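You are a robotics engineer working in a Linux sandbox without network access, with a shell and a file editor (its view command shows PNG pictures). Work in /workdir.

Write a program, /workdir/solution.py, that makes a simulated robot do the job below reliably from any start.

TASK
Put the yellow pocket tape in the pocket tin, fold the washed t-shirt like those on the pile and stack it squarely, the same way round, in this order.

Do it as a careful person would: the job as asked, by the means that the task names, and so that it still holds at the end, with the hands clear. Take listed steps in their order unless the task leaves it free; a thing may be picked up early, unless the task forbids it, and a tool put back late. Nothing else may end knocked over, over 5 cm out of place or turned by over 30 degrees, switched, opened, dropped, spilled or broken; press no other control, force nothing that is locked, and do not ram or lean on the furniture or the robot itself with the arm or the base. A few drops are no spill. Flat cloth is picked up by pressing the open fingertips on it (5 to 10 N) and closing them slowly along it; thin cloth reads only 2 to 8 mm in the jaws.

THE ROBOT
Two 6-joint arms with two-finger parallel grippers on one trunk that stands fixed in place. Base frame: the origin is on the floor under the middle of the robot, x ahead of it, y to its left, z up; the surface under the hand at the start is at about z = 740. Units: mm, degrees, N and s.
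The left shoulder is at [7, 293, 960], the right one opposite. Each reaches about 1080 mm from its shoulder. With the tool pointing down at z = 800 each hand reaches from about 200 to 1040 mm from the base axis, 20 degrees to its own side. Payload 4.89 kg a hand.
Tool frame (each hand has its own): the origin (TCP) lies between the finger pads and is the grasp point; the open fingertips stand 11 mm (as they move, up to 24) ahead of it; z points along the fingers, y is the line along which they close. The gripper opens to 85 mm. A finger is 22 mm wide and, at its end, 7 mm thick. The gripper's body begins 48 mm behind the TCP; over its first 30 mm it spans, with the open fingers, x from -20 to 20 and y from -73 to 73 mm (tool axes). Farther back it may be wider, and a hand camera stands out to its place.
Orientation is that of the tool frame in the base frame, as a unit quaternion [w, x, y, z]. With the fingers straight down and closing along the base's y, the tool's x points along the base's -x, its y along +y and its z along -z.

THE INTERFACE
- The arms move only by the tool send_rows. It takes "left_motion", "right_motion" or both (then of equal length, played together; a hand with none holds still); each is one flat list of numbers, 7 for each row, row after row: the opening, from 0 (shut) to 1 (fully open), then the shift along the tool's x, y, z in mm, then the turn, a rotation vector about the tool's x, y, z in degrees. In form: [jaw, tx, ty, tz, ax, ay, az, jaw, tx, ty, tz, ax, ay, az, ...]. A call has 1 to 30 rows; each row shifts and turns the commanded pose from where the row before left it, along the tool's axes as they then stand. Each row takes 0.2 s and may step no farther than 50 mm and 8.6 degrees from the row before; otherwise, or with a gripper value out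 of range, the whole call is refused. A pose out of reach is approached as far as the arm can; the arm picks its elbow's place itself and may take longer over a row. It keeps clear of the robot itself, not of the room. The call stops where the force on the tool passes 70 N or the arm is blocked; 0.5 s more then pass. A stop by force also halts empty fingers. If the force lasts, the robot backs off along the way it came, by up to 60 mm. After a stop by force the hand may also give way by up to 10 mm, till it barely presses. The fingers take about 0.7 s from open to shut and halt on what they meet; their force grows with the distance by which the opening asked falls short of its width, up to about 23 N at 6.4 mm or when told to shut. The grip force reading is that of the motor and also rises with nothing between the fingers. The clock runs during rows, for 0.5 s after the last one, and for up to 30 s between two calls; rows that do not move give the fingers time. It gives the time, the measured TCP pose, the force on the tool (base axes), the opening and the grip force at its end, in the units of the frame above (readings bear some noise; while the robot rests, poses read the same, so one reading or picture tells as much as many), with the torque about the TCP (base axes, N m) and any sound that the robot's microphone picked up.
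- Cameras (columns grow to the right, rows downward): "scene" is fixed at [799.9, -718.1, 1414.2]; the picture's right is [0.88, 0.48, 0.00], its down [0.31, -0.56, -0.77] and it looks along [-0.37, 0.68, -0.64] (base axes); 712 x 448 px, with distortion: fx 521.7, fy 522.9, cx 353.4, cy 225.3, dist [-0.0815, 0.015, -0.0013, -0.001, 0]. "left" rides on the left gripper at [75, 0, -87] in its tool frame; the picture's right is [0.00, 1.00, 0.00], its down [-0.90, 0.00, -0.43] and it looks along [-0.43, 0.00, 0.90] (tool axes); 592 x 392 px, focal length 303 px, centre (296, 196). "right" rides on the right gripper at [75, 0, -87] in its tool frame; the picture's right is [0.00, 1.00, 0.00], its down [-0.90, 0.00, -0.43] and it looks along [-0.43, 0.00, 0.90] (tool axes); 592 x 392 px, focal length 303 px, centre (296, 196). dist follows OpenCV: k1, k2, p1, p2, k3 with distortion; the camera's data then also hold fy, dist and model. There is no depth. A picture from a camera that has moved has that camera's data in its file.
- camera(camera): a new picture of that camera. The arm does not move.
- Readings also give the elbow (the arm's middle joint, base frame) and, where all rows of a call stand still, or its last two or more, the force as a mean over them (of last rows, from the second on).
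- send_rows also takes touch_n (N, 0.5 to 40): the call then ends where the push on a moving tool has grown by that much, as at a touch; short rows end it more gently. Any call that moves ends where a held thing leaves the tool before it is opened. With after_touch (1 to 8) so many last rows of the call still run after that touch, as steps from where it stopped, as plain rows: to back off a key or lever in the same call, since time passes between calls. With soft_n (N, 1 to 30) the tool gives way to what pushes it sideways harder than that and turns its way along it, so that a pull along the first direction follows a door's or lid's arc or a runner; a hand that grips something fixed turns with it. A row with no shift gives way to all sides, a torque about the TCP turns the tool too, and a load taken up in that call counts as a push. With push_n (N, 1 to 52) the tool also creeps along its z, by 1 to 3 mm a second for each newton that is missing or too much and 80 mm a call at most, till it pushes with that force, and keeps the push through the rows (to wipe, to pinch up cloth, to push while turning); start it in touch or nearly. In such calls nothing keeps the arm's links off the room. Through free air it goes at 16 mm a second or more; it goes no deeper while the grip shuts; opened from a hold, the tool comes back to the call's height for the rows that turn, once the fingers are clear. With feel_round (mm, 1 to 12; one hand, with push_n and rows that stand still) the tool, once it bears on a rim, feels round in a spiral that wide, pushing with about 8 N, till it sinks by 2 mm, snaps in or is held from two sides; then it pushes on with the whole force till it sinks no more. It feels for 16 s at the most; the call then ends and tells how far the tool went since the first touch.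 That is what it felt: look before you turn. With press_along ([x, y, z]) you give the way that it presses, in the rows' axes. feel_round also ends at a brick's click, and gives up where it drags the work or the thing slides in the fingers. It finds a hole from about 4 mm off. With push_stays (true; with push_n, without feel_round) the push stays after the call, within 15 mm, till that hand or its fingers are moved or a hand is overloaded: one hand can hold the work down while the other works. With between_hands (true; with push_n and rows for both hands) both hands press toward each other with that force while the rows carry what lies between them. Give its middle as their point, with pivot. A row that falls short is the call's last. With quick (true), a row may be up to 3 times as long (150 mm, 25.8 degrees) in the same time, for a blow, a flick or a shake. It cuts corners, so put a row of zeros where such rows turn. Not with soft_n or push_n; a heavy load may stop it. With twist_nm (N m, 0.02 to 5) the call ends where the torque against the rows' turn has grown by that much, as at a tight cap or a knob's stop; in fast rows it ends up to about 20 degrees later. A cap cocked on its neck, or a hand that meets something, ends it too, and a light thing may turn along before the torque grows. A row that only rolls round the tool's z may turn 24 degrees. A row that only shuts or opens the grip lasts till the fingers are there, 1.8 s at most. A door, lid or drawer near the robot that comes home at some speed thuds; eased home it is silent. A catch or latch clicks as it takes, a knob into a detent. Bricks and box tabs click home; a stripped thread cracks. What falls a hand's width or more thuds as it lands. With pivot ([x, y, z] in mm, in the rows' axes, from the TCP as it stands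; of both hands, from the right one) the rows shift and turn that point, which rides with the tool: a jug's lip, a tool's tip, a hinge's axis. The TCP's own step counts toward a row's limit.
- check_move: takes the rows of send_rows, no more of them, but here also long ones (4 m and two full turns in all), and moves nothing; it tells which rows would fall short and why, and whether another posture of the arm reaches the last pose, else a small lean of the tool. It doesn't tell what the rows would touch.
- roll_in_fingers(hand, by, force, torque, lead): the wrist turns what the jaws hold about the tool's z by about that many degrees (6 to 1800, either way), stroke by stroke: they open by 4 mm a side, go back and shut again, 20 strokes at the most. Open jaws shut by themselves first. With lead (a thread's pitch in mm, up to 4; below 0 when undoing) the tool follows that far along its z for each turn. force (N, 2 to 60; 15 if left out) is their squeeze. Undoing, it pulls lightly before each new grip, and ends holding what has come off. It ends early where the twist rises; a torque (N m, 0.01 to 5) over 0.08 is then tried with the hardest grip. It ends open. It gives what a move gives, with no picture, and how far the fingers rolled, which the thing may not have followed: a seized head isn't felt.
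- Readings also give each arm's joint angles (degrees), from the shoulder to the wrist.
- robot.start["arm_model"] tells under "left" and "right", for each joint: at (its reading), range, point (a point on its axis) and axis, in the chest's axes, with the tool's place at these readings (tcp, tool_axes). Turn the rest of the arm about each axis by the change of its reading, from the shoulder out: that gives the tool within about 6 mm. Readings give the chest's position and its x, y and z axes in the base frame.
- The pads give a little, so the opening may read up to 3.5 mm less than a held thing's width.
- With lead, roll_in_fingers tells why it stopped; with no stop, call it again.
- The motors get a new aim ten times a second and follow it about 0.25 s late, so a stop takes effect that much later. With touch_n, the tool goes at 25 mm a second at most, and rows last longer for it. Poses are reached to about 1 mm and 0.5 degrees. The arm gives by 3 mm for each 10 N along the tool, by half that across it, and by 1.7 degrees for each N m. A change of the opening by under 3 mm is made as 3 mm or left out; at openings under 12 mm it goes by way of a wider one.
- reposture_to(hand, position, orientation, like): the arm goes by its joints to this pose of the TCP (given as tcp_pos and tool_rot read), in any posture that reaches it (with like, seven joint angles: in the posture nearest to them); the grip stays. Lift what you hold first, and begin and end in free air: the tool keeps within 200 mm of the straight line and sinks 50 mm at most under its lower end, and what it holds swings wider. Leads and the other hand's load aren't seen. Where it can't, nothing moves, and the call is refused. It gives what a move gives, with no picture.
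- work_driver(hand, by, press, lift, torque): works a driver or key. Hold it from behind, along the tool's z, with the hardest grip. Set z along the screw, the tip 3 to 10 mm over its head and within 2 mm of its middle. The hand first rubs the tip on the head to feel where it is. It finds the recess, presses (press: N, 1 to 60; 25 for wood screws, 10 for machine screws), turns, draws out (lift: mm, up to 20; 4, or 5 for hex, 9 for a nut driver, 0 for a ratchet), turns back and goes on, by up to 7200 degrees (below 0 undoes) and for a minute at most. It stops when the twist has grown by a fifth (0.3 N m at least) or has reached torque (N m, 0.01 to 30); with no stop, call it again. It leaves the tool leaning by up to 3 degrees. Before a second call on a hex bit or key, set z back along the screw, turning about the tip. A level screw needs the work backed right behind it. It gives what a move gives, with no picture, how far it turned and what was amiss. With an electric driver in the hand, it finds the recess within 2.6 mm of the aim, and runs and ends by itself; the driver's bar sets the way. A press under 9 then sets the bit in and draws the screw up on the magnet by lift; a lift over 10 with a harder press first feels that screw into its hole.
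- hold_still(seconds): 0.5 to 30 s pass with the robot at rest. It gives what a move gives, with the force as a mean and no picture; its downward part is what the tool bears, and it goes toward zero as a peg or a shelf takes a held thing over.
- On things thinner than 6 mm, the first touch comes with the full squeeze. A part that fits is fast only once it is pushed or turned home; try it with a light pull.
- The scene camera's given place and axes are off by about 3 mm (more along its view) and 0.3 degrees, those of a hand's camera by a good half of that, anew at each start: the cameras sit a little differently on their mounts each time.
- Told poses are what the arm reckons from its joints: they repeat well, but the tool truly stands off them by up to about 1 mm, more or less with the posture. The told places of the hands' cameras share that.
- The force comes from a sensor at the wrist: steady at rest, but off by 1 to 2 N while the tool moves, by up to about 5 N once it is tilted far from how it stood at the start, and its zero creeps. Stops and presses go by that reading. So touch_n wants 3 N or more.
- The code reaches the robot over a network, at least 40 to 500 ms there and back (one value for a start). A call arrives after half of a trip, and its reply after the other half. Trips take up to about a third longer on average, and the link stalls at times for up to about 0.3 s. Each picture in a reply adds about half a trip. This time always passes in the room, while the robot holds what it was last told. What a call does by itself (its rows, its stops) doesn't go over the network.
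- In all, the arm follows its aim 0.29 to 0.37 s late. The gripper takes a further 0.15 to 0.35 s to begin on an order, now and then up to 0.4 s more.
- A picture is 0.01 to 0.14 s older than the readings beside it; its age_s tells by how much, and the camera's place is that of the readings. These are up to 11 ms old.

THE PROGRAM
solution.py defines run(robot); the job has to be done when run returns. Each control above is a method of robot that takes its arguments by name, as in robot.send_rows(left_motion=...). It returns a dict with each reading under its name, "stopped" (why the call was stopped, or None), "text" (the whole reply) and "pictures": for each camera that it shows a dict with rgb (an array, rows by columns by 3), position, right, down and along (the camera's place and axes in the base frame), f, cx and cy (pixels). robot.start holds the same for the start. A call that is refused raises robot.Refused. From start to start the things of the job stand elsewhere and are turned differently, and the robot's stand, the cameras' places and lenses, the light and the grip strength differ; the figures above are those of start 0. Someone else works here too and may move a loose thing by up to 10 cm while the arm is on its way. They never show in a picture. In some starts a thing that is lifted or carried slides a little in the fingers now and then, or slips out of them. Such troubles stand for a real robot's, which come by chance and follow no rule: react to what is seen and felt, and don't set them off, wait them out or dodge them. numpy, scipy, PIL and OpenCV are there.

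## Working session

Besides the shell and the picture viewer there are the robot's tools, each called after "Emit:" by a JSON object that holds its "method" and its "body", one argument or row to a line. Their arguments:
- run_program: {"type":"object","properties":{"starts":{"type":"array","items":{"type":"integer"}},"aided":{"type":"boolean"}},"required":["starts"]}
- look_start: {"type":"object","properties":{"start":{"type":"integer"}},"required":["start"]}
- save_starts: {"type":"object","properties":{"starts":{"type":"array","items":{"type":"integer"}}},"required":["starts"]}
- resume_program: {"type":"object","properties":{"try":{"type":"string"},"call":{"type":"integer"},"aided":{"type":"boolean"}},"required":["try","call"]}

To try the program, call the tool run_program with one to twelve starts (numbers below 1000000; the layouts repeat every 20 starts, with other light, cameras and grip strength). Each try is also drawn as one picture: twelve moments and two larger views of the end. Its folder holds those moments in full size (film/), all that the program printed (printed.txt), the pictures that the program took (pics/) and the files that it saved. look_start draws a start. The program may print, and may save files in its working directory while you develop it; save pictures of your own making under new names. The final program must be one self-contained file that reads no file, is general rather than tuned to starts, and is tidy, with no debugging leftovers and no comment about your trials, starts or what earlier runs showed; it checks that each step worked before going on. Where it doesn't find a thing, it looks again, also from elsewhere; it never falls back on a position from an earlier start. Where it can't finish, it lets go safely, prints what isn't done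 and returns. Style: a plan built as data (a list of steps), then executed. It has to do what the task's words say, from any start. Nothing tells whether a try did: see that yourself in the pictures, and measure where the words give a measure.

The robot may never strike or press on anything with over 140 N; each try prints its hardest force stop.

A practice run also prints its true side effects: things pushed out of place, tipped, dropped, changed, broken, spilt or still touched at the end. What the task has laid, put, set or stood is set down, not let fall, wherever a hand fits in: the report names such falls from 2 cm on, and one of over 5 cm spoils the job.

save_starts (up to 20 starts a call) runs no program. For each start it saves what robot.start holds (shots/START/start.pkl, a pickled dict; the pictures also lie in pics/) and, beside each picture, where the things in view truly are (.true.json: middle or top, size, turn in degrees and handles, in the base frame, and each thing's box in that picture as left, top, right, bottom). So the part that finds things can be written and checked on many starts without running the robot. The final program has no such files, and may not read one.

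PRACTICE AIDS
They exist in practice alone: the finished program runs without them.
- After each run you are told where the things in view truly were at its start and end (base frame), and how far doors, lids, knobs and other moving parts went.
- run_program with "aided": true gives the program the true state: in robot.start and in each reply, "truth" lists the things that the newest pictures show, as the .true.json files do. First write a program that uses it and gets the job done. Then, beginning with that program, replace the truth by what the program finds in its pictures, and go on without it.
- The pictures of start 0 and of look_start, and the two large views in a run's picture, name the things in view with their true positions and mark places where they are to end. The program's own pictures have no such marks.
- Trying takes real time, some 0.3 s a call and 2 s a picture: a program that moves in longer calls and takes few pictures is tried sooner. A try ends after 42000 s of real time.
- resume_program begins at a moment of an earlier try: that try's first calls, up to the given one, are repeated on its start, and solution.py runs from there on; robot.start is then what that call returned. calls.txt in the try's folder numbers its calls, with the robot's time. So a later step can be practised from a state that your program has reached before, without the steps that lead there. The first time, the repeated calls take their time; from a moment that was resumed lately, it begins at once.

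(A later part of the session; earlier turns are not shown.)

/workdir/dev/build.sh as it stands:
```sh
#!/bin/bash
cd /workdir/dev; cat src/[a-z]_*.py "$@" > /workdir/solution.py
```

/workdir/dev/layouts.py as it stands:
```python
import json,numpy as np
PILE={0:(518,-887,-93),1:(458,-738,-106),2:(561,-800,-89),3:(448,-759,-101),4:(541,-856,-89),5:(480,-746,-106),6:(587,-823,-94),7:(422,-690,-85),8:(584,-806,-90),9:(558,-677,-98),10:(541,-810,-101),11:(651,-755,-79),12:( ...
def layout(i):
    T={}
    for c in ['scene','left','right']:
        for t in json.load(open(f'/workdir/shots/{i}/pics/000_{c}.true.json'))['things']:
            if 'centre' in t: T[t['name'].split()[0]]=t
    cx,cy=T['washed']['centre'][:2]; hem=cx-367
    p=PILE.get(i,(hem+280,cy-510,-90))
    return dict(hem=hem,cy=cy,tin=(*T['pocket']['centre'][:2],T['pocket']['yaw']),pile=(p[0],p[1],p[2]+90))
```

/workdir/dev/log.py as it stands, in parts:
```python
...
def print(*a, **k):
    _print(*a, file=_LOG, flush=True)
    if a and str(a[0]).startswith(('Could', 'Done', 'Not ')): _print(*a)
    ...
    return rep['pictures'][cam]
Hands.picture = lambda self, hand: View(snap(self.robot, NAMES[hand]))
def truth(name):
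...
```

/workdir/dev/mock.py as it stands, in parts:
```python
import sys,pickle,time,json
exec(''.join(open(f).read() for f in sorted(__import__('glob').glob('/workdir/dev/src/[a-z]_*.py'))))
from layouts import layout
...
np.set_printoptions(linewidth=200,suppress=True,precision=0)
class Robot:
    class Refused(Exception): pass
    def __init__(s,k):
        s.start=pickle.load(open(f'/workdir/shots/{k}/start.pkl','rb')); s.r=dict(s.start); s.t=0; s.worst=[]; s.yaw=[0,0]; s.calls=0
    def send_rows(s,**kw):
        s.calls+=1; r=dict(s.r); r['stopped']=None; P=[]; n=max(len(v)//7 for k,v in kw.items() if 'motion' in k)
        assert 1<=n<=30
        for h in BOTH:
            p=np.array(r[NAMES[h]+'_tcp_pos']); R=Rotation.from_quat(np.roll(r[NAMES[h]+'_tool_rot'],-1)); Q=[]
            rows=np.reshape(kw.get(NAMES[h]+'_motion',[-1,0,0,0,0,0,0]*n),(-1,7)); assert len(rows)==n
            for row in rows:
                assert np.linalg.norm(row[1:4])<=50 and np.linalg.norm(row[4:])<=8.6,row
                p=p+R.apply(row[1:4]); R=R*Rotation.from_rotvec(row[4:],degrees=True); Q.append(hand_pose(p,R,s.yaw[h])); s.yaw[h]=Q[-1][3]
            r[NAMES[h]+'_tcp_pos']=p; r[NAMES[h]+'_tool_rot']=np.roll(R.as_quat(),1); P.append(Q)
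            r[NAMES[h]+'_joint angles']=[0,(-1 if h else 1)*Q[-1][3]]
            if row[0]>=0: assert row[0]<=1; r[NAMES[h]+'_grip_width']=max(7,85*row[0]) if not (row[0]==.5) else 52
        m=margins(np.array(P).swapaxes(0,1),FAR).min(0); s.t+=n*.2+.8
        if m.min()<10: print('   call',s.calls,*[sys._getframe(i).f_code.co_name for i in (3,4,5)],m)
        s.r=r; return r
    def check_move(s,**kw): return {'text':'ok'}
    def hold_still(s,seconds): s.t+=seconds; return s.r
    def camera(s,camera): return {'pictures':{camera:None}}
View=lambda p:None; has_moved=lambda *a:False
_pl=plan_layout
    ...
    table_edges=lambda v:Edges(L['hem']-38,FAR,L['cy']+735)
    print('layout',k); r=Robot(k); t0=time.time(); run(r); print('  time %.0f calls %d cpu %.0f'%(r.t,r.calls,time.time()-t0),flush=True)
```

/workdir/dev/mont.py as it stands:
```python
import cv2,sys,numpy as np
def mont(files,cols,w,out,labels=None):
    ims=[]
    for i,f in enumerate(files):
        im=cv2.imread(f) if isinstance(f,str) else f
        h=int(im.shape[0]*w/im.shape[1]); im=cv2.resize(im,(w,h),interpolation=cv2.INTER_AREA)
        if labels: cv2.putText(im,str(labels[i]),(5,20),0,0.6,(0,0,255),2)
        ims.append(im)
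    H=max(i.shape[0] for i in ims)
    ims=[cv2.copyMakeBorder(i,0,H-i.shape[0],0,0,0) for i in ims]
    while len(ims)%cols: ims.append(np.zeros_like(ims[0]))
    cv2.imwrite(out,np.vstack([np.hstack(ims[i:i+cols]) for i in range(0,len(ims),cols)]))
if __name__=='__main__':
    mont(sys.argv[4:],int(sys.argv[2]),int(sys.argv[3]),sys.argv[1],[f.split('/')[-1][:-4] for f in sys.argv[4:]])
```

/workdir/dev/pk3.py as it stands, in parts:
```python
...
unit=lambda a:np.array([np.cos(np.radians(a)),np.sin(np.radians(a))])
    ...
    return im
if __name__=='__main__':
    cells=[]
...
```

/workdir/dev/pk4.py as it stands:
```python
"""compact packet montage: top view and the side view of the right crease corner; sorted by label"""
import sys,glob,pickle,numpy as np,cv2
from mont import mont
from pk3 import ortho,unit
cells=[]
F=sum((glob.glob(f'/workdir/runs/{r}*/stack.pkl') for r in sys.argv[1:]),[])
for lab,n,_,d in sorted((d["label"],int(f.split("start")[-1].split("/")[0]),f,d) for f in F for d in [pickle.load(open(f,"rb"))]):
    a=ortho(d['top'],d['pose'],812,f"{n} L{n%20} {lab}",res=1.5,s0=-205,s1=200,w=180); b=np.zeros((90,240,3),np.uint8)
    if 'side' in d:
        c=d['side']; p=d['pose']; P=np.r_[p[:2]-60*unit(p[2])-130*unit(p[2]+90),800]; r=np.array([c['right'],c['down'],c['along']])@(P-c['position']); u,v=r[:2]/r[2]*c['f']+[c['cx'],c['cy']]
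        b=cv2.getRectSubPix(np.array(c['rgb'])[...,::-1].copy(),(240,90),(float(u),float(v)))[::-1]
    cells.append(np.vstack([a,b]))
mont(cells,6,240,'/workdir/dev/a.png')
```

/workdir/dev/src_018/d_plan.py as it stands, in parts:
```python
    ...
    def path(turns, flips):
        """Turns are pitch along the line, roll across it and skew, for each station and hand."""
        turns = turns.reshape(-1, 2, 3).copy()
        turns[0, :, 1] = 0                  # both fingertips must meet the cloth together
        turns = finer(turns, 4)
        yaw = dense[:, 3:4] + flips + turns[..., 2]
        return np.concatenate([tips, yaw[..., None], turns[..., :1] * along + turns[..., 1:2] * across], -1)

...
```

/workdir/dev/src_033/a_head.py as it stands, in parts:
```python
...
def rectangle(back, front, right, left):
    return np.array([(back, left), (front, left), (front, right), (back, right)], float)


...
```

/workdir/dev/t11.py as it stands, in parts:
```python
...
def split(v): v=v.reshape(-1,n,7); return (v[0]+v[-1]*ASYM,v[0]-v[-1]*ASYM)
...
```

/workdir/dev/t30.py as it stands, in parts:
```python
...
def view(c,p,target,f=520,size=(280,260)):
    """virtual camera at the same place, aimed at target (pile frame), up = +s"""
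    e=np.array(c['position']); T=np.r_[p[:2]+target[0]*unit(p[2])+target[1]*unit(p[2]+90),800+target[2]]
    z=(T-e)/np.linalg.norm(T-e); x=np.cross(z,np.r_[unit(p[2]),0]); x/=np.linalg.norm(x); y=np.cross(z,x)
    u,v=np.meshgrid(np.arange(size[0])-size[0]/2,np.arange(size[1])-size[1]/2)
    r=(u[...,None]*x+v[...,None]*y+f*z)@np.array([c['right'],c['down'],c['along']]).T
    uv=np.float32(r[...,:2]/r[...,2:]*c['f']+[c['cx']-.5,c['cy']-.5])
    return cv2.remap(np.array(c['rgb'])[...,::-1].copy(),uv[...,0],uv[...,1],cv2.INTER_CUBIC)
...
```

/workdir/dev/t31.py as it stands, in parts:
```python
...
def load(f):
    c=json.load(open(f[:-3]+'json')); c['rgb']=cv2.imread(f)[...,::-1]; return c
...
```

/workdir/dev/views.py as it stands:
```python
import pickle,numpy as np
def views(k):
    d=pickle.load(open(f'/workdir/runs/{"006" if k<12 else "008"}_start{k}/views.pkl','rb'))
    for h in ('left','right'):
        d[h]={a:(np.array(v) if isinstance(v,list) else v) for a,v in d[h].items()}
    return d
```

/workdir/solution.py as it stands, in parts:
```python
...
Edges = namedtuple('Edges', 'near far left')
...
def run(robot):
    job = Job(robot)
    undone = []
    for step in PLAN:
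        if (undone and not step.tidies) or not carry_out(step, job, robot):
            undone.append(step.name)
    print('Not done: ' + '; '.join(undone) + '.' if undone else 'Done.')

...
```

```bash
cd /workdir/dev; export OMP_NUM_THREADS=1
sed -i 's/snap(self.robot,/snap(h.robot,/g' x13.py
cat > mockfull.py <<'E'
"""runs the built /workdir/solution.py (with dev add-ons) on a kinematic mock with canned pictures"""
import sys,os,pickle,time,glob
sys.path.insert(0,'/workdir/dev')
from layouts import layout
from views import views as saved
KS=list(map(int,sys.argv[1:])); os.makedirs(f'/tmp/m_start{KS[0]}',exist_ok=True); os.chdir(f'/tmp/m_start{KS[0]}')
if os.path.exists('log.txt'): os.remove('log.txt')
exec(open('/workdir/solution.py').read())
_m=open('/workdir/dev/mock.py').read(); _p=print
import builtins
exec(_m[_m.index('class Robot'):_m.index('View=lambda')].replace('print(','builtins.print(').replace("r['stopped']=None;","r['stopped']=None; r['text']=''; r['time']=s.t;").replace("sys._getframe(i).f_code.co_name for i in (3,4,5)","sys._getframe(i).f_code.co_name for i in (3,4)"))
_pic=dict(pickle.load(open(glob.glob('/workdir/runs/033_start7110/stops.pkl')[0],'rb'))[1][::-1])[4]
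Robot.camera=lambda s,camera:{'pictures':{camera:_pic}}
has_moved=lambda *a:False
for k in KS:
    L=layout(k%20); FAR=L['hem']+752; t=[t for t in saved(k%20)['truth'] if 'tape' in t['name']][0]
    T={'tape':np.array([*t['centre'][:2],t['yaw']]),'tin':np.array(L['tin']),'shirt':np.array([L['hem'],L['cy'],0.]),'pile':np.array(L['pile'],float)}
    locate=lambda views,thing,near=None: T[thing.name] if near is None else near
    table_edges=lambda v:Edges(L['hem']-38,FAR,L['cy']+735)
    r=Robot(k%20); t0=time.time(); run(r); builtins.print('layout',k,'time %.0f calls %d cpu %.0f'%(r.t,r.calls,time.time()-t0),flush=True)
E
./build.sh log.py x13.py; (python mockfull.py 7212 > o0.txt 2>&1 &); python mockfull.py 7210 2>&1 | tail -20; sleep 10; tail o0.txt; grep -E "VARIANT|TRIAL|failed" /tmp/m_start7210/log.txt
```

```text
   call 41 follow _follow [  7.3  26.5 343.8 646.9 272.  303.8  85.5 449.3 437.1 268.3 490.8]
   call 42 follow _follow [  9.   25.  344.7 646.6 273.8 298.8 253.9 450.6 441.6 268.6 491.7]
   call 44 follow _follow [ 16.5   8.8 310.  646.9 272.  321.4  85.3 427.6 437.1 271.6 512.3]
   call 45 follow _follow [ 30.6  10.  312.4 646.6 273.8 298.8 253.8 429.7 441.6 271.6 511.6]
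   call 56 follow _follow [ -1.9   9.7 341.3 646.9 272.  319.3  85.7 442.3 437.2 272.  522.4]
   call 59 follow _follow [ 19.7   9.  353.4 618.5 272.  341.8  85.3 458.2 420.7 272.  551.1]
   call 62 follow _follow [  7.3  26.5 343.8 646.9 272.  303.8  85.5 449.3 437.1 268.3 490.8]
   call 63 follow _follow [  9.   25.  344.7 646.6 273.8 298.8 253.8 450.6 441.6 268.6 491.7]
   call 65 follow _follow [ 16.5   8.8 310.  646.9 272.  321.4  85.3 427.6 437.1 271.6 512.3]
   call 66 follow _follow [ 30.6  10.  312.4 646.6 273.8 298.8 253.8 429.7 441.6 271.6 511.6]
N97 Y97 B97 F97 L97 T97 S97 N97 Y97
Done.
layout 7210 time 261 calls 80 cpu 27
B145 F145 L145
Done.
layout 7212 time 190 calls 62 cpu 27
   VARIANT N room 7.3269448615526755
   TRIAL N 97
   VARIANT Y room 8.803842998106347
   TRIAL Y 97
   VARIANT B room 19.729714823408614
   TRIAL B 97
   VARIANT F room 19.729714823408614
   TRIAL F 97
   VARIANT L room 11.66794268783616
   TRIAL L 97
   VARIANT T room -1.4308136572455226
   TRIAL T 97
   VARIANT S room 9.022229806419546
   TRIAL S 97
   VARIANT N room 7.3269448615526755
   TRIAL N 97
   VARIANT Y room 8.803842998106347
   TRIAL Y 97
```

Emit:
{"method": "run_program", "body": {
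  "starts": [7205,7209,7217,7210,7213,7206,7208,7225,7229,7237,7216,7212]
}}

```text
start 7205: the program ran to its end; ended at 277 s after 129 calls; force stops 0; side effects: none; picture: runs/035_start7205/film.png
truly, at the start (base frame, mm): yellow pocket tape middle [292.0, 149.0, 753.0], turned 56.0 degrees; pocket tin top [521.0, 225.0, 743.0], turned -98.0 degrees; washed orange crew t-shirt middle [605.0, -190.0, 742.0], its own corners (two of the hem, then the upper outer ends) [[238.0, 59.0, 742.0], [238.0, -439.0, 742.0], [788.0, -552.0, 741.0], [787.0, 172.0, 741.0]], the middle of its top edge [919.0, -190.0, 742.0], 100% lying open; pocket tin middle [521.0, 225.0, 754.0], turned -8.0 degrees
truly, at the end (base frame, mm): yellow pocket tape middle [521.0, 225.0, 757.0], turned -7.0 degrees; pocket tin top [521.0, 225.0, 743.0], turned -98.0 degrees; washed orange crew t-shirt middle [459.0, -738.0, 812.0], its own corners (two of the hem, then the upper outer ends) [[601.0, -742.0, 800.0], [572.0, -791.0, 800.0], [515.0, -684.0, 800.0], [534.0, -773.0, 818.0]], the middle of its top edge [642.0, -778.0, 800.0], 28% lying open; folded orange crew t-shirt middle [482.0, -740.0, 789.0], turned -105.0 degrees; folded orange crew t-shirt middle [489.0, -747.0, 769.0], turned -103.0 degrees; folded orange crew t-shirt middle [492.0, -747.0, 749.0], turned -105.0 degrees; pocket tin middle [521.0, 225.0, 754.0], turned -8.0 degrees
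B46 F49 L42 T29 S55 N36 Y28
Done.

start 7209: the program ran to its end; ended at 327 s after 129 calls; force stops 0; side effects: none; picture: runs/035_start7209/film.png
truly, at the start (base frame, mm): yellow pocket tape middle [428.0, 325.0, 753.0], turned -164.0 degrees; pocket tin top [513.0, 186.0, 743.0], turned -107.0 degrees; washed orange crew t-shirt middle [705.0, -140.0, 742.0], its own corners (two of the hem, then the upper outer ends) [[338.0, 109.0, 742.0], [338.0, -389.0, 742.0], [887.0, -502.0, 741.0], [887.0, 222.0, 741.0]], the middle of its top edge [1018.0, -140.0, 742.0], 100% lying open; pocket tin middle [513.0, 186.0, 754.0], turned -17.0 degrees
truly, at the end (base frame, mm): yellow pocket tape middle [514.0, 180.0, 757.0], turned -108.0 degrees; pocket tin top [513.0, 186.0, 743.0], turned -107.0 degrees; washed orange crew t-shirt middle [542.0, -679.0, 811.0], its own corners (two of the hem, then the upper outer ends) [[696.0, -665.0, 800.0], [666.0, -733.0, 800.0], [591.0, -630.0, 800.0], [609.0, -705.0, 818.0]], the middle of its top edge [725.0, -696.0, 800.0], 29% lying open; folded orange crew t-shirt middle [565.0, -672.0, 789.0], turned -98.0 degrees; folded orange crew t-shirt middle [573.0, -687.0, 769.0], turned -97.0 degrees; folded orange crew t-shirt middle [578.0, -685.0, 749.0], turned -99.0 degrees; pocket tin middle [513.0, 186.0, 754.0], turned -17.0 degrees
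S64 N53 Y44 B35 F40 L48 T34
Done.

start 7217: the program ran to its end; ended at 357 s after 156 calls; force stops 0; side effects: none; picture: runs/035_start7217/film.png
truly, at the start (base frame, mm): yellow pocket tape middle [382.0, 9.0, 753.0], turned 95.0 degrees; pocket tin top [550.0, 147.0, 743.0], turned -81.0 degrees; washed orange crew t-shirt middle [705.0, -340.0, 742.0], its own corners (two of the hem, then the upper outer ends) [[338.0, -91.0, 742.0], [338.0, -589.0, 742.0], [888.0, -702.0, 741.0], [887.0, 22.0, 741.0]], the middle of its top edge [1019.0, -340.0, 742.0], 100% lying open; pocket tin middle [550.0, 147.0, 754.0], turned 9.0 degrees
truly, at the end (base frame, mm): yellow pocket tape middle [633.0, 206.0, 757.0], turned 19.0 degrees; pocket tin top [634.0, 203.0, 743.0], turned -70.0 degrees; washed orange crew t-shirt middle [634.0, -911.0, 812.0], its own corners (two of the hem, then the upper outer ends) [[768.0, -914.0, 800.0], [761.0, -966.0, 800.0], [696.0, -865.0, 800.0], [689.0, -956.0, 809.0]], the middle of its top edge [817.0, -939.0, 801.0], 28% lying open; pocket tin middle [634.0, 203.0, 754.0], turned 20.0 degrees; folded orange crew t-shirt middle [648.0, -911.0, 789.0], turned -104.0 degrees; folded orange crew t-shirt middle [655.0, -919.0, 769.0], turned -103.0 degrees; folded orange crew t-shirt middle [660.0, -920.0, 749.0], turned -104.0 degrees
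Could not put the tape in the tin: it met the rim of the tin.
N62 Y56 B57 F63 L45 T43 S67 T43 L44
Done.

start 7210: the program ran to its end; ended at 295 s after 129 calls; force stops 0; side effects: none; picture: runs/035_start7210/film.png
truly, at the start (base frame, mm): yellow pocket tape middle [383.0, 127.0, 753.0], turned -125.0 degrees; pocket tin top [539.0, 259.0, 743.0], turned -118.0 degrees; washed orange crew t-shirt middle [655.0, -240.0, 742.0], its own corners (two of the hem, then the upper outer ends) [[288.0, 9.0, 742.0], [288.0, -489.0, 742.0], [837.0, -602.0, 741.0], [837.0, 122.0, 741.0]], the middle of its top edge [968.0, -240.0, 742.0], 100% lying open; pocket tin middle [539.0, 259.0, 754.0], turned -28.0 degrees
truly, at the end (base frame, mm): yellow pocket tape middle [537.0, 261.0, 757.0], turned 153.0 degrees; pocket tin top [539.0, 259.0, 743.0], turned -118.0 degrees; washed orange crew t-shirt middle [533.0, -799.0, 811.0], its own corners (two of the hem, then the upper outer ends) [[671.0, -794.0, 800.0], [663.0, -843.0, 800.0], [579.0, -747.0, 800.0], [591.0, -871.0, 814.0]], the middle of its top edge [709.0, -816.0, 800.0], 28% lying open; folded orange crew t-shirt middle [545.0, -802.0, 789.0], turned -100.0 degrees; folded orange crew t-shirt middle [553.0, -814.0, 769.0], turned -98.0 degrees; pocket tin middle [539.0, 259.0, 754.0], turned -28.0 degrees; folded orange crew t-shirt middle [558.0, -815.0, 749.0], turned -100.0 degrees
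N32 Y11 B22 F25 L19 T13 S42
Done.

start 7213: the program ran to its end; ended at 308 s after 129 calls; force stops 0; side effects: none; picture: runs/035_start7213/film.png
truly, at the start (base frame, mm): yellow pocket tape middle [366.0, 325.0, 753.0], turned 96.0 degrees; pocket tin top [565.0, 200.0, 743.0], turned -81.0 degrees; washed orange crew t-shirt middle [705.0, -140.0, 742.0], its own corners (two of the hem, then the upper outer ends) [[338.0, 109.0, 742.0], [338.0, -389.0, 742.0], [887.0, -502.0, 741.0], [887.0, 222.0, 741.0]], the middle of its top edge [1018.0, -140.0, 742.0], 100% lying open; pocket tin middle [565.0, 200.0, 754.0], turned 9.0 degrees
truly, at the end (base frame, mm): washed orange crew t-shirt middle [492.0, -604.0, 812.0], its own corners (two of the hem, then the upper outer ends) [[616.0, -572.0, 800.0], [612.0, -631.0, 804.0], [548.0, -546.0, 800.0], [564.0, -637.0, 815.0]], the middle of its top edge [682.0, -598.0, 800.0], 29% lying open; folded orange crew t-shirt middle [513.0, -596.0, 789.0], turned -92.0 degrees; folded orange crew t-shirt middle [523.0, -601.0, 769.0], turned -90.0 degrees; folded orange crew t-shirt middle [529.0, -604.0, 749.0], turned -93.0 degrees
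F26 L28 T28 S49 N7 Y10 B19
Done.

start 7206: the program ran to its end; ended at 276 s after 129 calls; force stops 0; side effects: none; picture: runs/035_start7206/film.png
truly, at the start (base frame, mm): yellow pocket tape middle [337.0, 211.0, 753.0], turned 11.0 degrees; pocket tin top [566.0, 151.0, 743.0], turned -115.0 degrees; washed orange crew t-shirt middle [655.0, -240.0, 742.0], its own corners (two of the hem, then the upper outer ends) [[288.0, 9.0, 742.0], [288.0, -489.0, 742.0], [837.0, -602.0, 741.0], [837.0, 122.0, 741.0]], the middle of its top edge [968.0, -240.0, 742.0], 100% lying open; pocket tin middle [566.0, 151.0, 754.0], turned -25.0 degrees
truly, at the end (base frame, mm): washed orange crew t-shirt middle [575.0, -821.0, 811.0], its own corners (two of the hem, then the upper outer ends) [[724.0, -775.0, 800.0], [719.0, -854.0, 800.0], [623.0, -761.0, 800.0], [639.0, -860.0, 814.0]], the middle of its top edge [757.0, -821.0, 800.0], 28% lying open; folded orange crew t-shirt middle [586.0, -814.0, 789.0], turned -95.0 degrees; folded orange crew t-shirt middle [596.0, -823.0, 769.0], turned -93.0 degrees; folded orange crew t-shirt middle [601.0, -825.0, 749.0], turned -95.0 degrees
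F41 L24 T19 S51 N30 Y22 B38
Done.

start 7208: the program ran to its end; ended at 354 s after 145 calls; force stops 0; side effects: none; picture: runs/035_start7208/film.png
truly, at the start (base frame, mm): yellow pocket tape middle [401.0, 55.0, 753.0], turned 9.0 degrees; pocket tin top [571.0, 31.0, 743.0], turned -101.0 degrees; washed orange crew t-shirt middle [705.0, -290.0, 742.0], its own corners (two of the hem, then the upper outer ends) [[338.0, -41.0, 742.0], [338.0, -539.0, 742.0], [888.0, -652.0, 741.0], [887.0, 72.0, 741.0]], the middle of its top edge [1019.0, -290.0, 742.0], 100% lying open; pocket tin middle [571.0, 31.0, 754.0], turned -11.0 degrees; folded orange crew t-shirt middle [584.0, -806.0, 789.0], turned -90.0 degrees; folded orange crew t-shirt middle [593.0, -810.0, 769.0], turned -89.0 degrees; folded orange crew t-shirt middle [600.0, -807.0, 749.0], turned -91.0 degrees
truly, at the end (base frame, mm): yellow pocket tape middle [571.0, 30.0, 757.0], turned 79.0 degrees; pocket tin top [571.0, 31.0, 743.0], turned -101.0 degrees; washed orange crew t-shirt middle [548.0, -791.0, 810.0], its own corners (two of the hem, then the upper outer ends) [[680.0, -749.0, 809.0], [632.0, -826.0, 804.0], [581.0, -759.0, 800.0], [642.0, -832.0, 809.0]], the middle of its top edge [741.0, -771.0, 800.0], 31% lying open; folded orange crew t-shirt middle [586.0, -796.0, 789.0], turned -87.0 degrees; folded orange crew t-shirt middle [595.0, -794.0, 769.0], turned -86.0 degrees; folded orange crew t-shirt middle [601.0, -797.0, 749.0], turned -88.0 degrees; pocket tin middle [571.0, 31.0, 754.0], turned -11.0 degrees
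T17 S27 N0 Y3 B8 F17 L11
Done.

start 7225: the program ran to its end; ended at 306 s after 129 calls; force stops 0; side effects: none; picture: runs/035_start7225/film.png
truly, at the start (base frame, mm): yellow pocket tape middle [292.0, 149.0, 753.0], turned 56.0 degrees; pocket tin top [521.0, 225.0, 743.0], turned -98.0 degrees; washed orange crew t-shirt middle [605.0, -190.0, 742.0], its own corners (two of the hem, then the upper outer ends) [[238.0, 59.0, 742.0], [238.0, -439.0, 742.0], [787.0, -552.0, 741.0], [787.0, 172.0, 741.0]], the middle of its top edge [918.0, -190.0, 742.0], 100% lying open; pocket tin middle [521.0, 225.0, 754.0], turned -8.0 degrees
truly, at the end (base frame, mm): yellow pocket tape middle [519.0, 224.0, 757.0], turned -8.0 degrees; pocket tin top [521.0, 225.0, 743.0], turned -98.0 degrees; washed orange crew t-shirt middle [468.0, -738.0, 811.0], its own corners (two of the hem, then the upper outer ends) [[602.0, -734.0, 800.0], [598.0, -789.0, 800.0], [542.0, -688.0, 800.0], [531.0, -779.0, 816.0]], the middle of its top edge [653.0, -768.0, 800.0], 29% lying open; folded orange crew t-shirt middle [483.0, -738.0, 789.0], turned -105.0 degrees; folded orange crew t-shirt middle [490.0, -745.0, 769.0], turned -103.0 degrees; folded orange crew t-shirt middle [493.0, -745.0, 749.0], turned -105.0 degrees; pocket tin middle [521.0, 225.0, 754.0], turned -8.0 degrees
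T36 S53 N23 Y30 B37 F41 L28
Done.

start 7229: the program ran to its end; ended at 303 s after 129 calls; force stops 0; side effects: none; picture: runs/035_start7229/film.png
truly, at the start (base frame, mm): yellow pocket tape middle [428.0, 325.0, 753.0], turned -164.0 degrees; pocket tin top [513.0, 186.0, 743.0], turned -107.0 degrees; washed orange crew t-shirt middle [705.0, -140.0, 742.0], its own corners (two of the hem, then the upper outer ends) [[338.0, 109.0, 742.0], [338.0, -389.0, 742.0], [887.0, -502.0, 741.0], [887.0, 222.0, 741.0]], the middle of its top edge [1018.0, -140.0, 742.0], 100% lying open; pocket tin middle [513.0, 186.0, 754.0], turned -17.0 degrees
truly, at the end (base frame, mm): yellow pocket tape middle [513.0, 185.0, 757.0], turned -107.0 degrees; pocket tin top [513.0, 186.0, 743.0], turned -107.0 degrees; washed orange crew t-shirt middle [538.0, -674.0, 811.0], its own corners (two of the hem, then the upper outer ends) [[678.0, -656.0, 800.0], [664.0, -716.0, 800.0], [596.0, -623.0, 800.0], [612.0, -691.0, 812.0]], the middle of its top edge [724.0, -685.0, 800.0], 29% lying open; folded orange crew t-shirt middle [557.0, -669.0, 789.0], turned -97.0 degrees; folded orange crew t-shirt middle [566.0, -681.0, 769.0], turned -96.0 degrees; folded orange crew t-shirt middle [571.0, -684.0, 749.0], turned -98.0 degrees; pocket tin middle [513.0, 186.0, 754.0], turned -17.0 degrees
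B61 F63 L38 T35 S60 N16 Y19
Done.

start 7237: the program ran to its end; ended at 347 s after 136 calls; force stops 0; side effects: none; picture: runs/035_start7237/film.png
truly, at the start (base frame, mm): yellow pocket tape middle [382.0, 8.0, 753.0], turned 95.0 degrees; pocket tin top [550.0, 147.0, 743.0], turned -81.0 degrees; washed orange crew t-shirt middle [705.0, -340.0, 742.0], its own corners (two of the hem, then the upper outer ends) [[338.0, -91.0, 742.0], [338.0, -589.0, 742.0], [887.0, -702.0, 741.0], [887.0, 22.0, 741.0]], the middle of its top edge [1018.0, -340.0, 742.0], 100% lying open; pocket tin middle [550.0, 147.0, 754.0], turned 9.0 degrees
truly, at the end (base frame, mm): yellow pocket tape middle [551.0, 148.0, 757.0], turned 8.0 degrees; pocket tin top [550.0, 147.0, 743.0], turned -81.0 degrees; washed orange crew t-shirt middle [609.0, -912.0, 812.0], its own corners (two of the hem, then the upper outer ends) [[756.0, -918.0, 800.0], [716.0, -977.0, 800.0], [673.0, -872.0, 800.0], [676.0, -959.0, 819.0]], the middle of its top edge [790.0, -953.0, 800.0], 27% lying open; pocket tin middle [550.0, 147.0, 754.0], turned 9.0 degrees; folded orange crew t-shirt middle [635.0, -912.0, 789.0], turned -105.0 degrees; folded orange crew t-shirt middle [641.0, -919.0, 769.0], turned -104.0 degrees; folded orange crew t-shirt middle [647.0, -919.0, 749.0], turned -106.0 degrees
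F52 L40 T41 S66 N35 Y41 B54 N39
Done.

start 7216: the program ran to its end; ended at 291 s after 129 calls; force stops 0; side effects: none; picture: runs/035_start7216/film.png
truly, at the start (base frame, mm): yellow pocket tape middle [402.0, 119.0, 753.0], turned -151.0 degrees; pocket tin top [558.0, 258.0, 743.0], turned -96.0 degrees; washed orange crew t-shirt middle [705.0, -190.0, 742.0], its own corners (two of the hem, then the upper outer ends) [[338.0, 59.0, 742.0], [338.0, -439.0, 742.0], [887.0, -552.0, 741.0], [887.0, 172.0, 741.0]], the middle of its top edge [1018.0, -190.0, 742.0], 100% lying open; pocket tin middle [558.0, 258.0, 754.0], turned -6.0 degrees
truly, at the end (base frame, mm): yellow pocket tape middle [559.0, 256.0, 757.0], turned -96.0 degrees; pocket tin top [558.0, 258.0, 743.0], turned -96.0 degrees; washed orange crew t-shirt middle [511.0, -696.0, 810.0], its own corners (two of the hem, then the upper outer ends) [[638.0, -678.0, 801.0], [630.0, -754.0, 802.0], [569.0, -651.0, 800.0], [597.0, -734.0, 811.0]], the middle of its top edge [702.0, -695.0, 800.0], 30% lying open; folded orange crew t-shirt middle [534.0, -689.0, 789.0], turned -95.0 degrees; folded orange crew t-shirt middle [544.0, -697.0, 769.0], turned -94.0 degrees; folded orange crew t-shirt middle [548.0, -700.0, 749.0], turned -95.0 degrees; pocket tin middle [558.0, 258.0, 754.0], turned -6.0 degrees
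S36 N6 Y12 B26 F20 L20 T25
Done.

start 7212: the program ran to its end; ended at 246 s after 105 calls; force stops 0; side effects: none; picture: runs/035_start7212/film.png
truly, at the start (base frame, mm): yellow pocket tape middle [350.0, 98.0, 753.0], turned -34.0 degrees; pocket tin top [540.0, 159.0, 743.0], turned -58.0 degrees; washed orange crew t-shirt middle [655.0, -290.0, 742.0], its own corners (two of the hem, then the upper outer ends) [[288.0, -41.0, 742.0], [288.0, -539.0, 742.0], [838.0, -652.0, 741.0], [837.0, 72.0, 741.0]], the middle of its top edge [969.0, -290.0, 742.0], 100% lying open; pocket tin middle [540.0, 159.0, 754.0], turned 32.0 degrees
truly, at the end (base frame, mm): yellow pocket tape middle [539.0, 159.0, 757.0], turned -58.0 degrees; pocket tin top [540.0, 159.0, 743.0], turned -58.0 degrees; washed orange crew t-shirt middle [473.0, -804.0, 811.0], its own corners (two of the hem, then the upper outer ends) [[600.0, -757.0, 800.0], [614.0, -823.0, 800.0], [527.0, -740.0, 800.0], [541.0, -853.0, 808.0]], the middle of its top edge [656.0, -774.0, 800.0], 29% lying open; folded orange crew t-shirt middle [483.0, -796.0, 789.0], turned -87.0 degrees; pocket tin middle [540.0, 159.0, 754.0], turned 32.0 degrees
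B0 F0 L0
Done.
```

```bash
cd /workdir/dev; export OMP_NUM_THREADS=1
cat > t36.py <<'E'
import sys,glob,pickle,numpy as np,cv2
from mont import mont
from pk3 import unit
def rect(c,p,res=1.5,z=805):
    s,t=np.meshgrid(np.arange(-60,-220,-res),np.arange(-10,-280,-res),indexing='ij')
    P=p[:2]+s[...,None]*unit(p[2])+t[...,None]*unit(p[2]+90)
    r=(np.concatenate([P,np.full(s.shape+(1,),z)],-1)-c['position'])@np.array([c['right'],c['down'],c['along']]).T
    uv=np.float32(r[...,:2]/r[...,2:]*c['f']+[c['cx']-.5,c['cy']-.5]); im=cv2.remap(np.array(c['rgb'])[...,::-1].copy(),uv[...,0],uv[...,1],cv2.INTER_CUBIC)
    cv2.rectangle(im,(-5,-5),(round(133/res),round(126/res)),(0,255,0),1); return im
if __name__=='__main__':
    cells=[]; order=sys.argv[2]
    for f in sorted(glob.glob(f'/workdir/runs/{sys.argv[1]}*/trials.pkl')):
        n=int(f.split('start')[-1][:4]); p,T=pickle.load(open(f,'rb'))
        for name in order:
            k=[i for i,t in enumerate(T) if t['name']==name]
            if not k: cells.append(np.zeros((107,180,3),np.uint8)); continue
            t=T[k[0]]; im=rect(t['left'],p); cv2.putText(im,f"{n} {name}{t['bare']} #{k[0]}{'*' if k[0]==len(T)-1 else ''}",(3,102),0,.45,(255,255,255)); cells.append(im)
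    mont(cells,len(order),180,'b.png')
E
python t36.py 035 BFLTSNY; python pk4.py 035
```

```text
(no output)
```

View /workdir/dev/b.png

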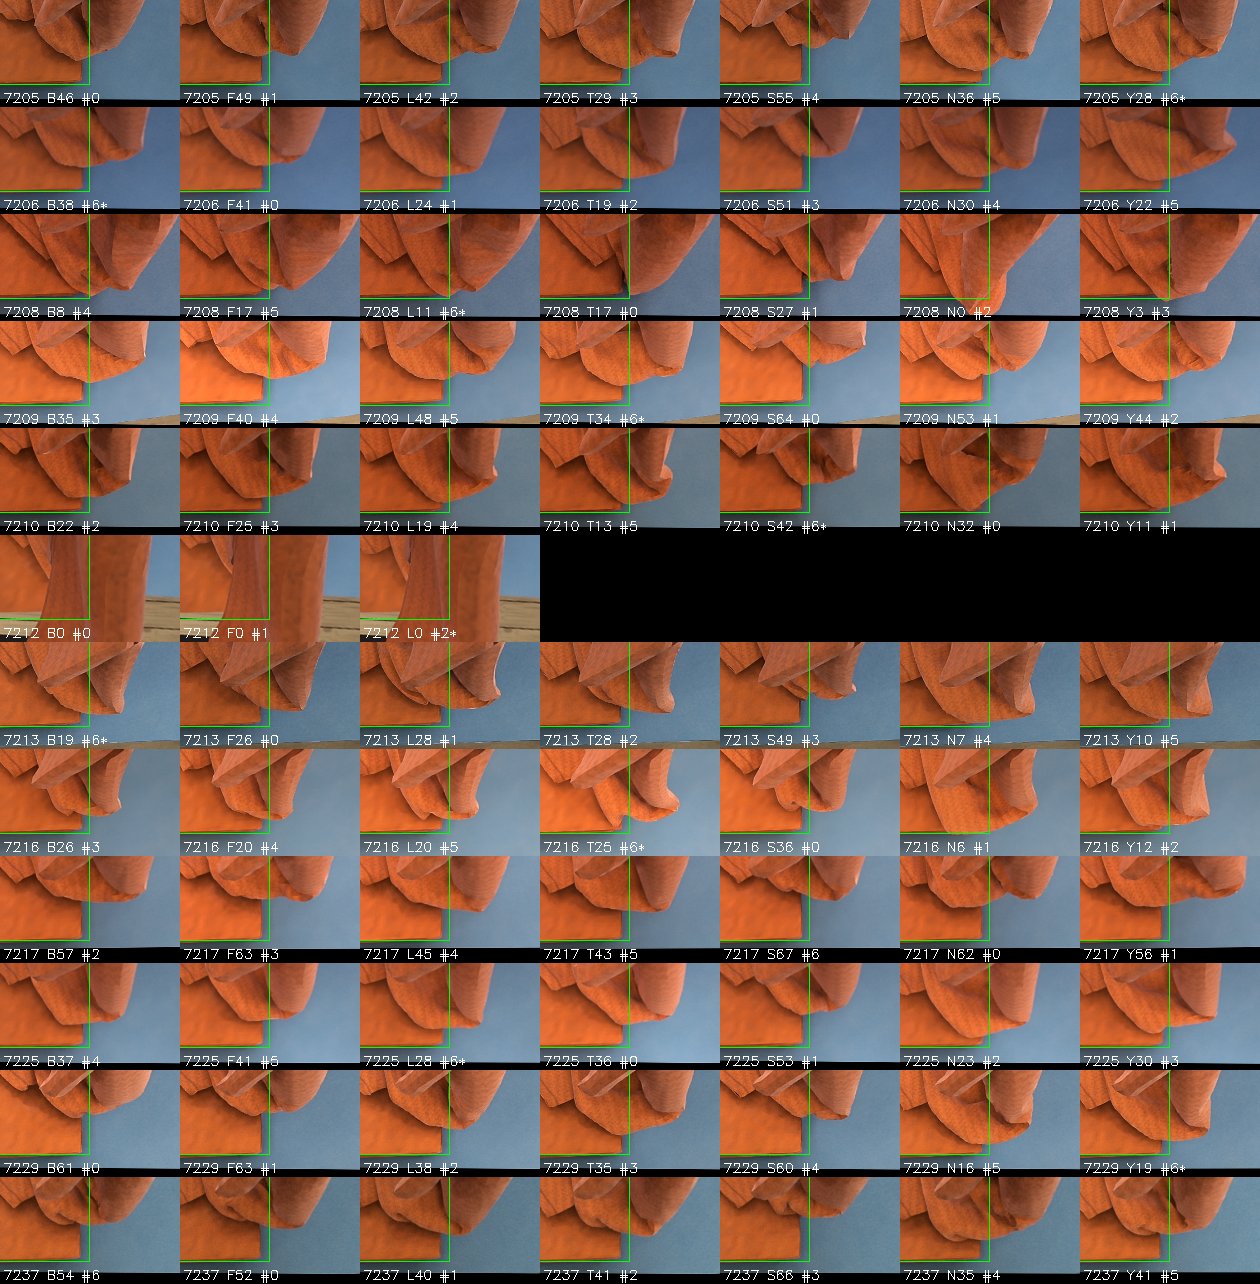

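View /workdir/dev/a.png

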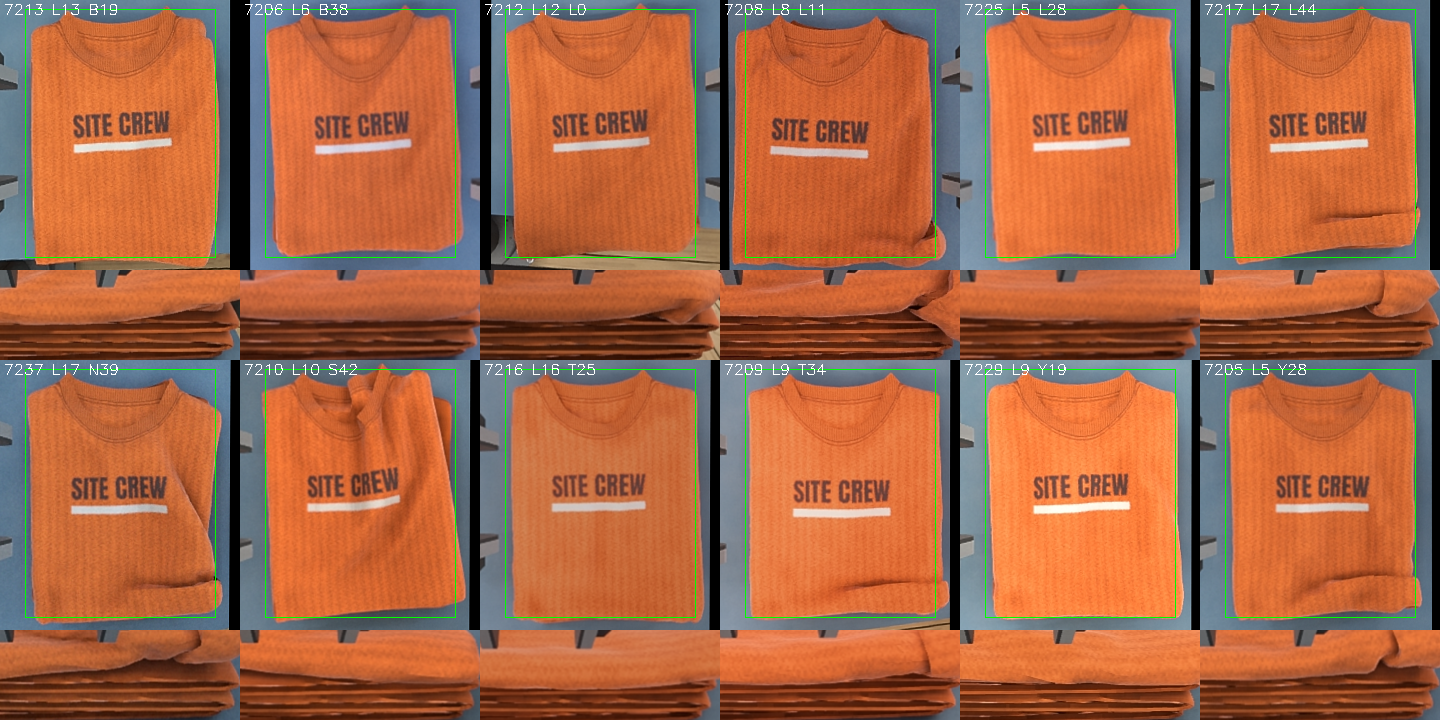

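```bash
cd /workdir/dev; export OMP_NUM_THREADS=1; cat t30.py | head -20
cat > t37.py <<'E'
import sys,glob,pickle,numpy as np,cv2
from mont import mont
from t30 import view
F={7217:3,7237:3,7209:3,7205:3,7213:0,7206:0,7225:0,7216:0,7229:0,7208:1}
cells=[]
for n in (7217,7237,7209,7205,7206,7225,7216,7229):
    p,T=pickle.load(open(f'/workdir/runs/035_start{n}/trials.pkl','rb')); t=T[-1]
    a=view(t['left'],p,(-120,-110,60),f=420,size=(330,260)); b=view(t['scene'],p,(-30,-130,110),f=900,size=(330,260)) if 'dist' not in t['scene'] or 1 else 0
    cv2.putText(a,f"{n} {t['name']} f{F[n]}",(3,14),0,.5,(255,255,255)); cells.append(np.vstack([a,b]))
mont(cells,4,330,'b.png')
E
python t37.py
```

```text
import sys,glob,pickle,numpy as np,cv2
from mont import mont
from pk3 import unit
def view(c,p,target,f=520,size=(280,260)):
    """virtual camera at the same place, aimed at target (pile frame), up = +s"""
    e=np.array(c['position']); T=np.r_[p[:2]+target[0]*unit(p[2])+target[1]*unit(p[2]+90),800+target[2]]
    z=(T-e)/np.linalg.norm(T-e); x=np.cross(z,np.r_[unit(p[2]),0]); x/=np.linalg.norm(x); y=np.cross(z,x)
    u,v=np.meshgrid(np.arange(size[0])-size[0]/2,np.arange(size[1])-size[1]/2)
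    r=(u[...,None]*x+v[...,None]*y+f*z)@np.array([c['right'],c['down'],c['along']]).T
    uv=np.float32(r[...,:2]/r[...,2:]*c['f']+[c['cx']-.5,c['cy']-.5])
    return cv2.remap(np.array(c['rgb'])[...,::-1].copy(),uv[...,0],uv[...,1],cv2.INTER_CUBIC)
if __name__=='__main__':
    cells=[]
    for n in sys.argv[1:]:
        p,S=pickle.load(open(glob.glob(f'/workdir/runs/*_start{n}/stops.pkl')[-1],'rb'))
        for st,c in S:
            im=view(c,p,{2:(-160,60,200),3:(-160,-110,60),4:(-160,-110,50),4.5:(-160,-120,30),6:(-160,-60,20)}[st],f=330,size=(280,220))
            cv2.putText(im,f'{n} {st}',(3,14),0,.5,(255,255,255)); cells.append(im)
    mont(cells,5,280,'/workdir/dev/b.png')
```

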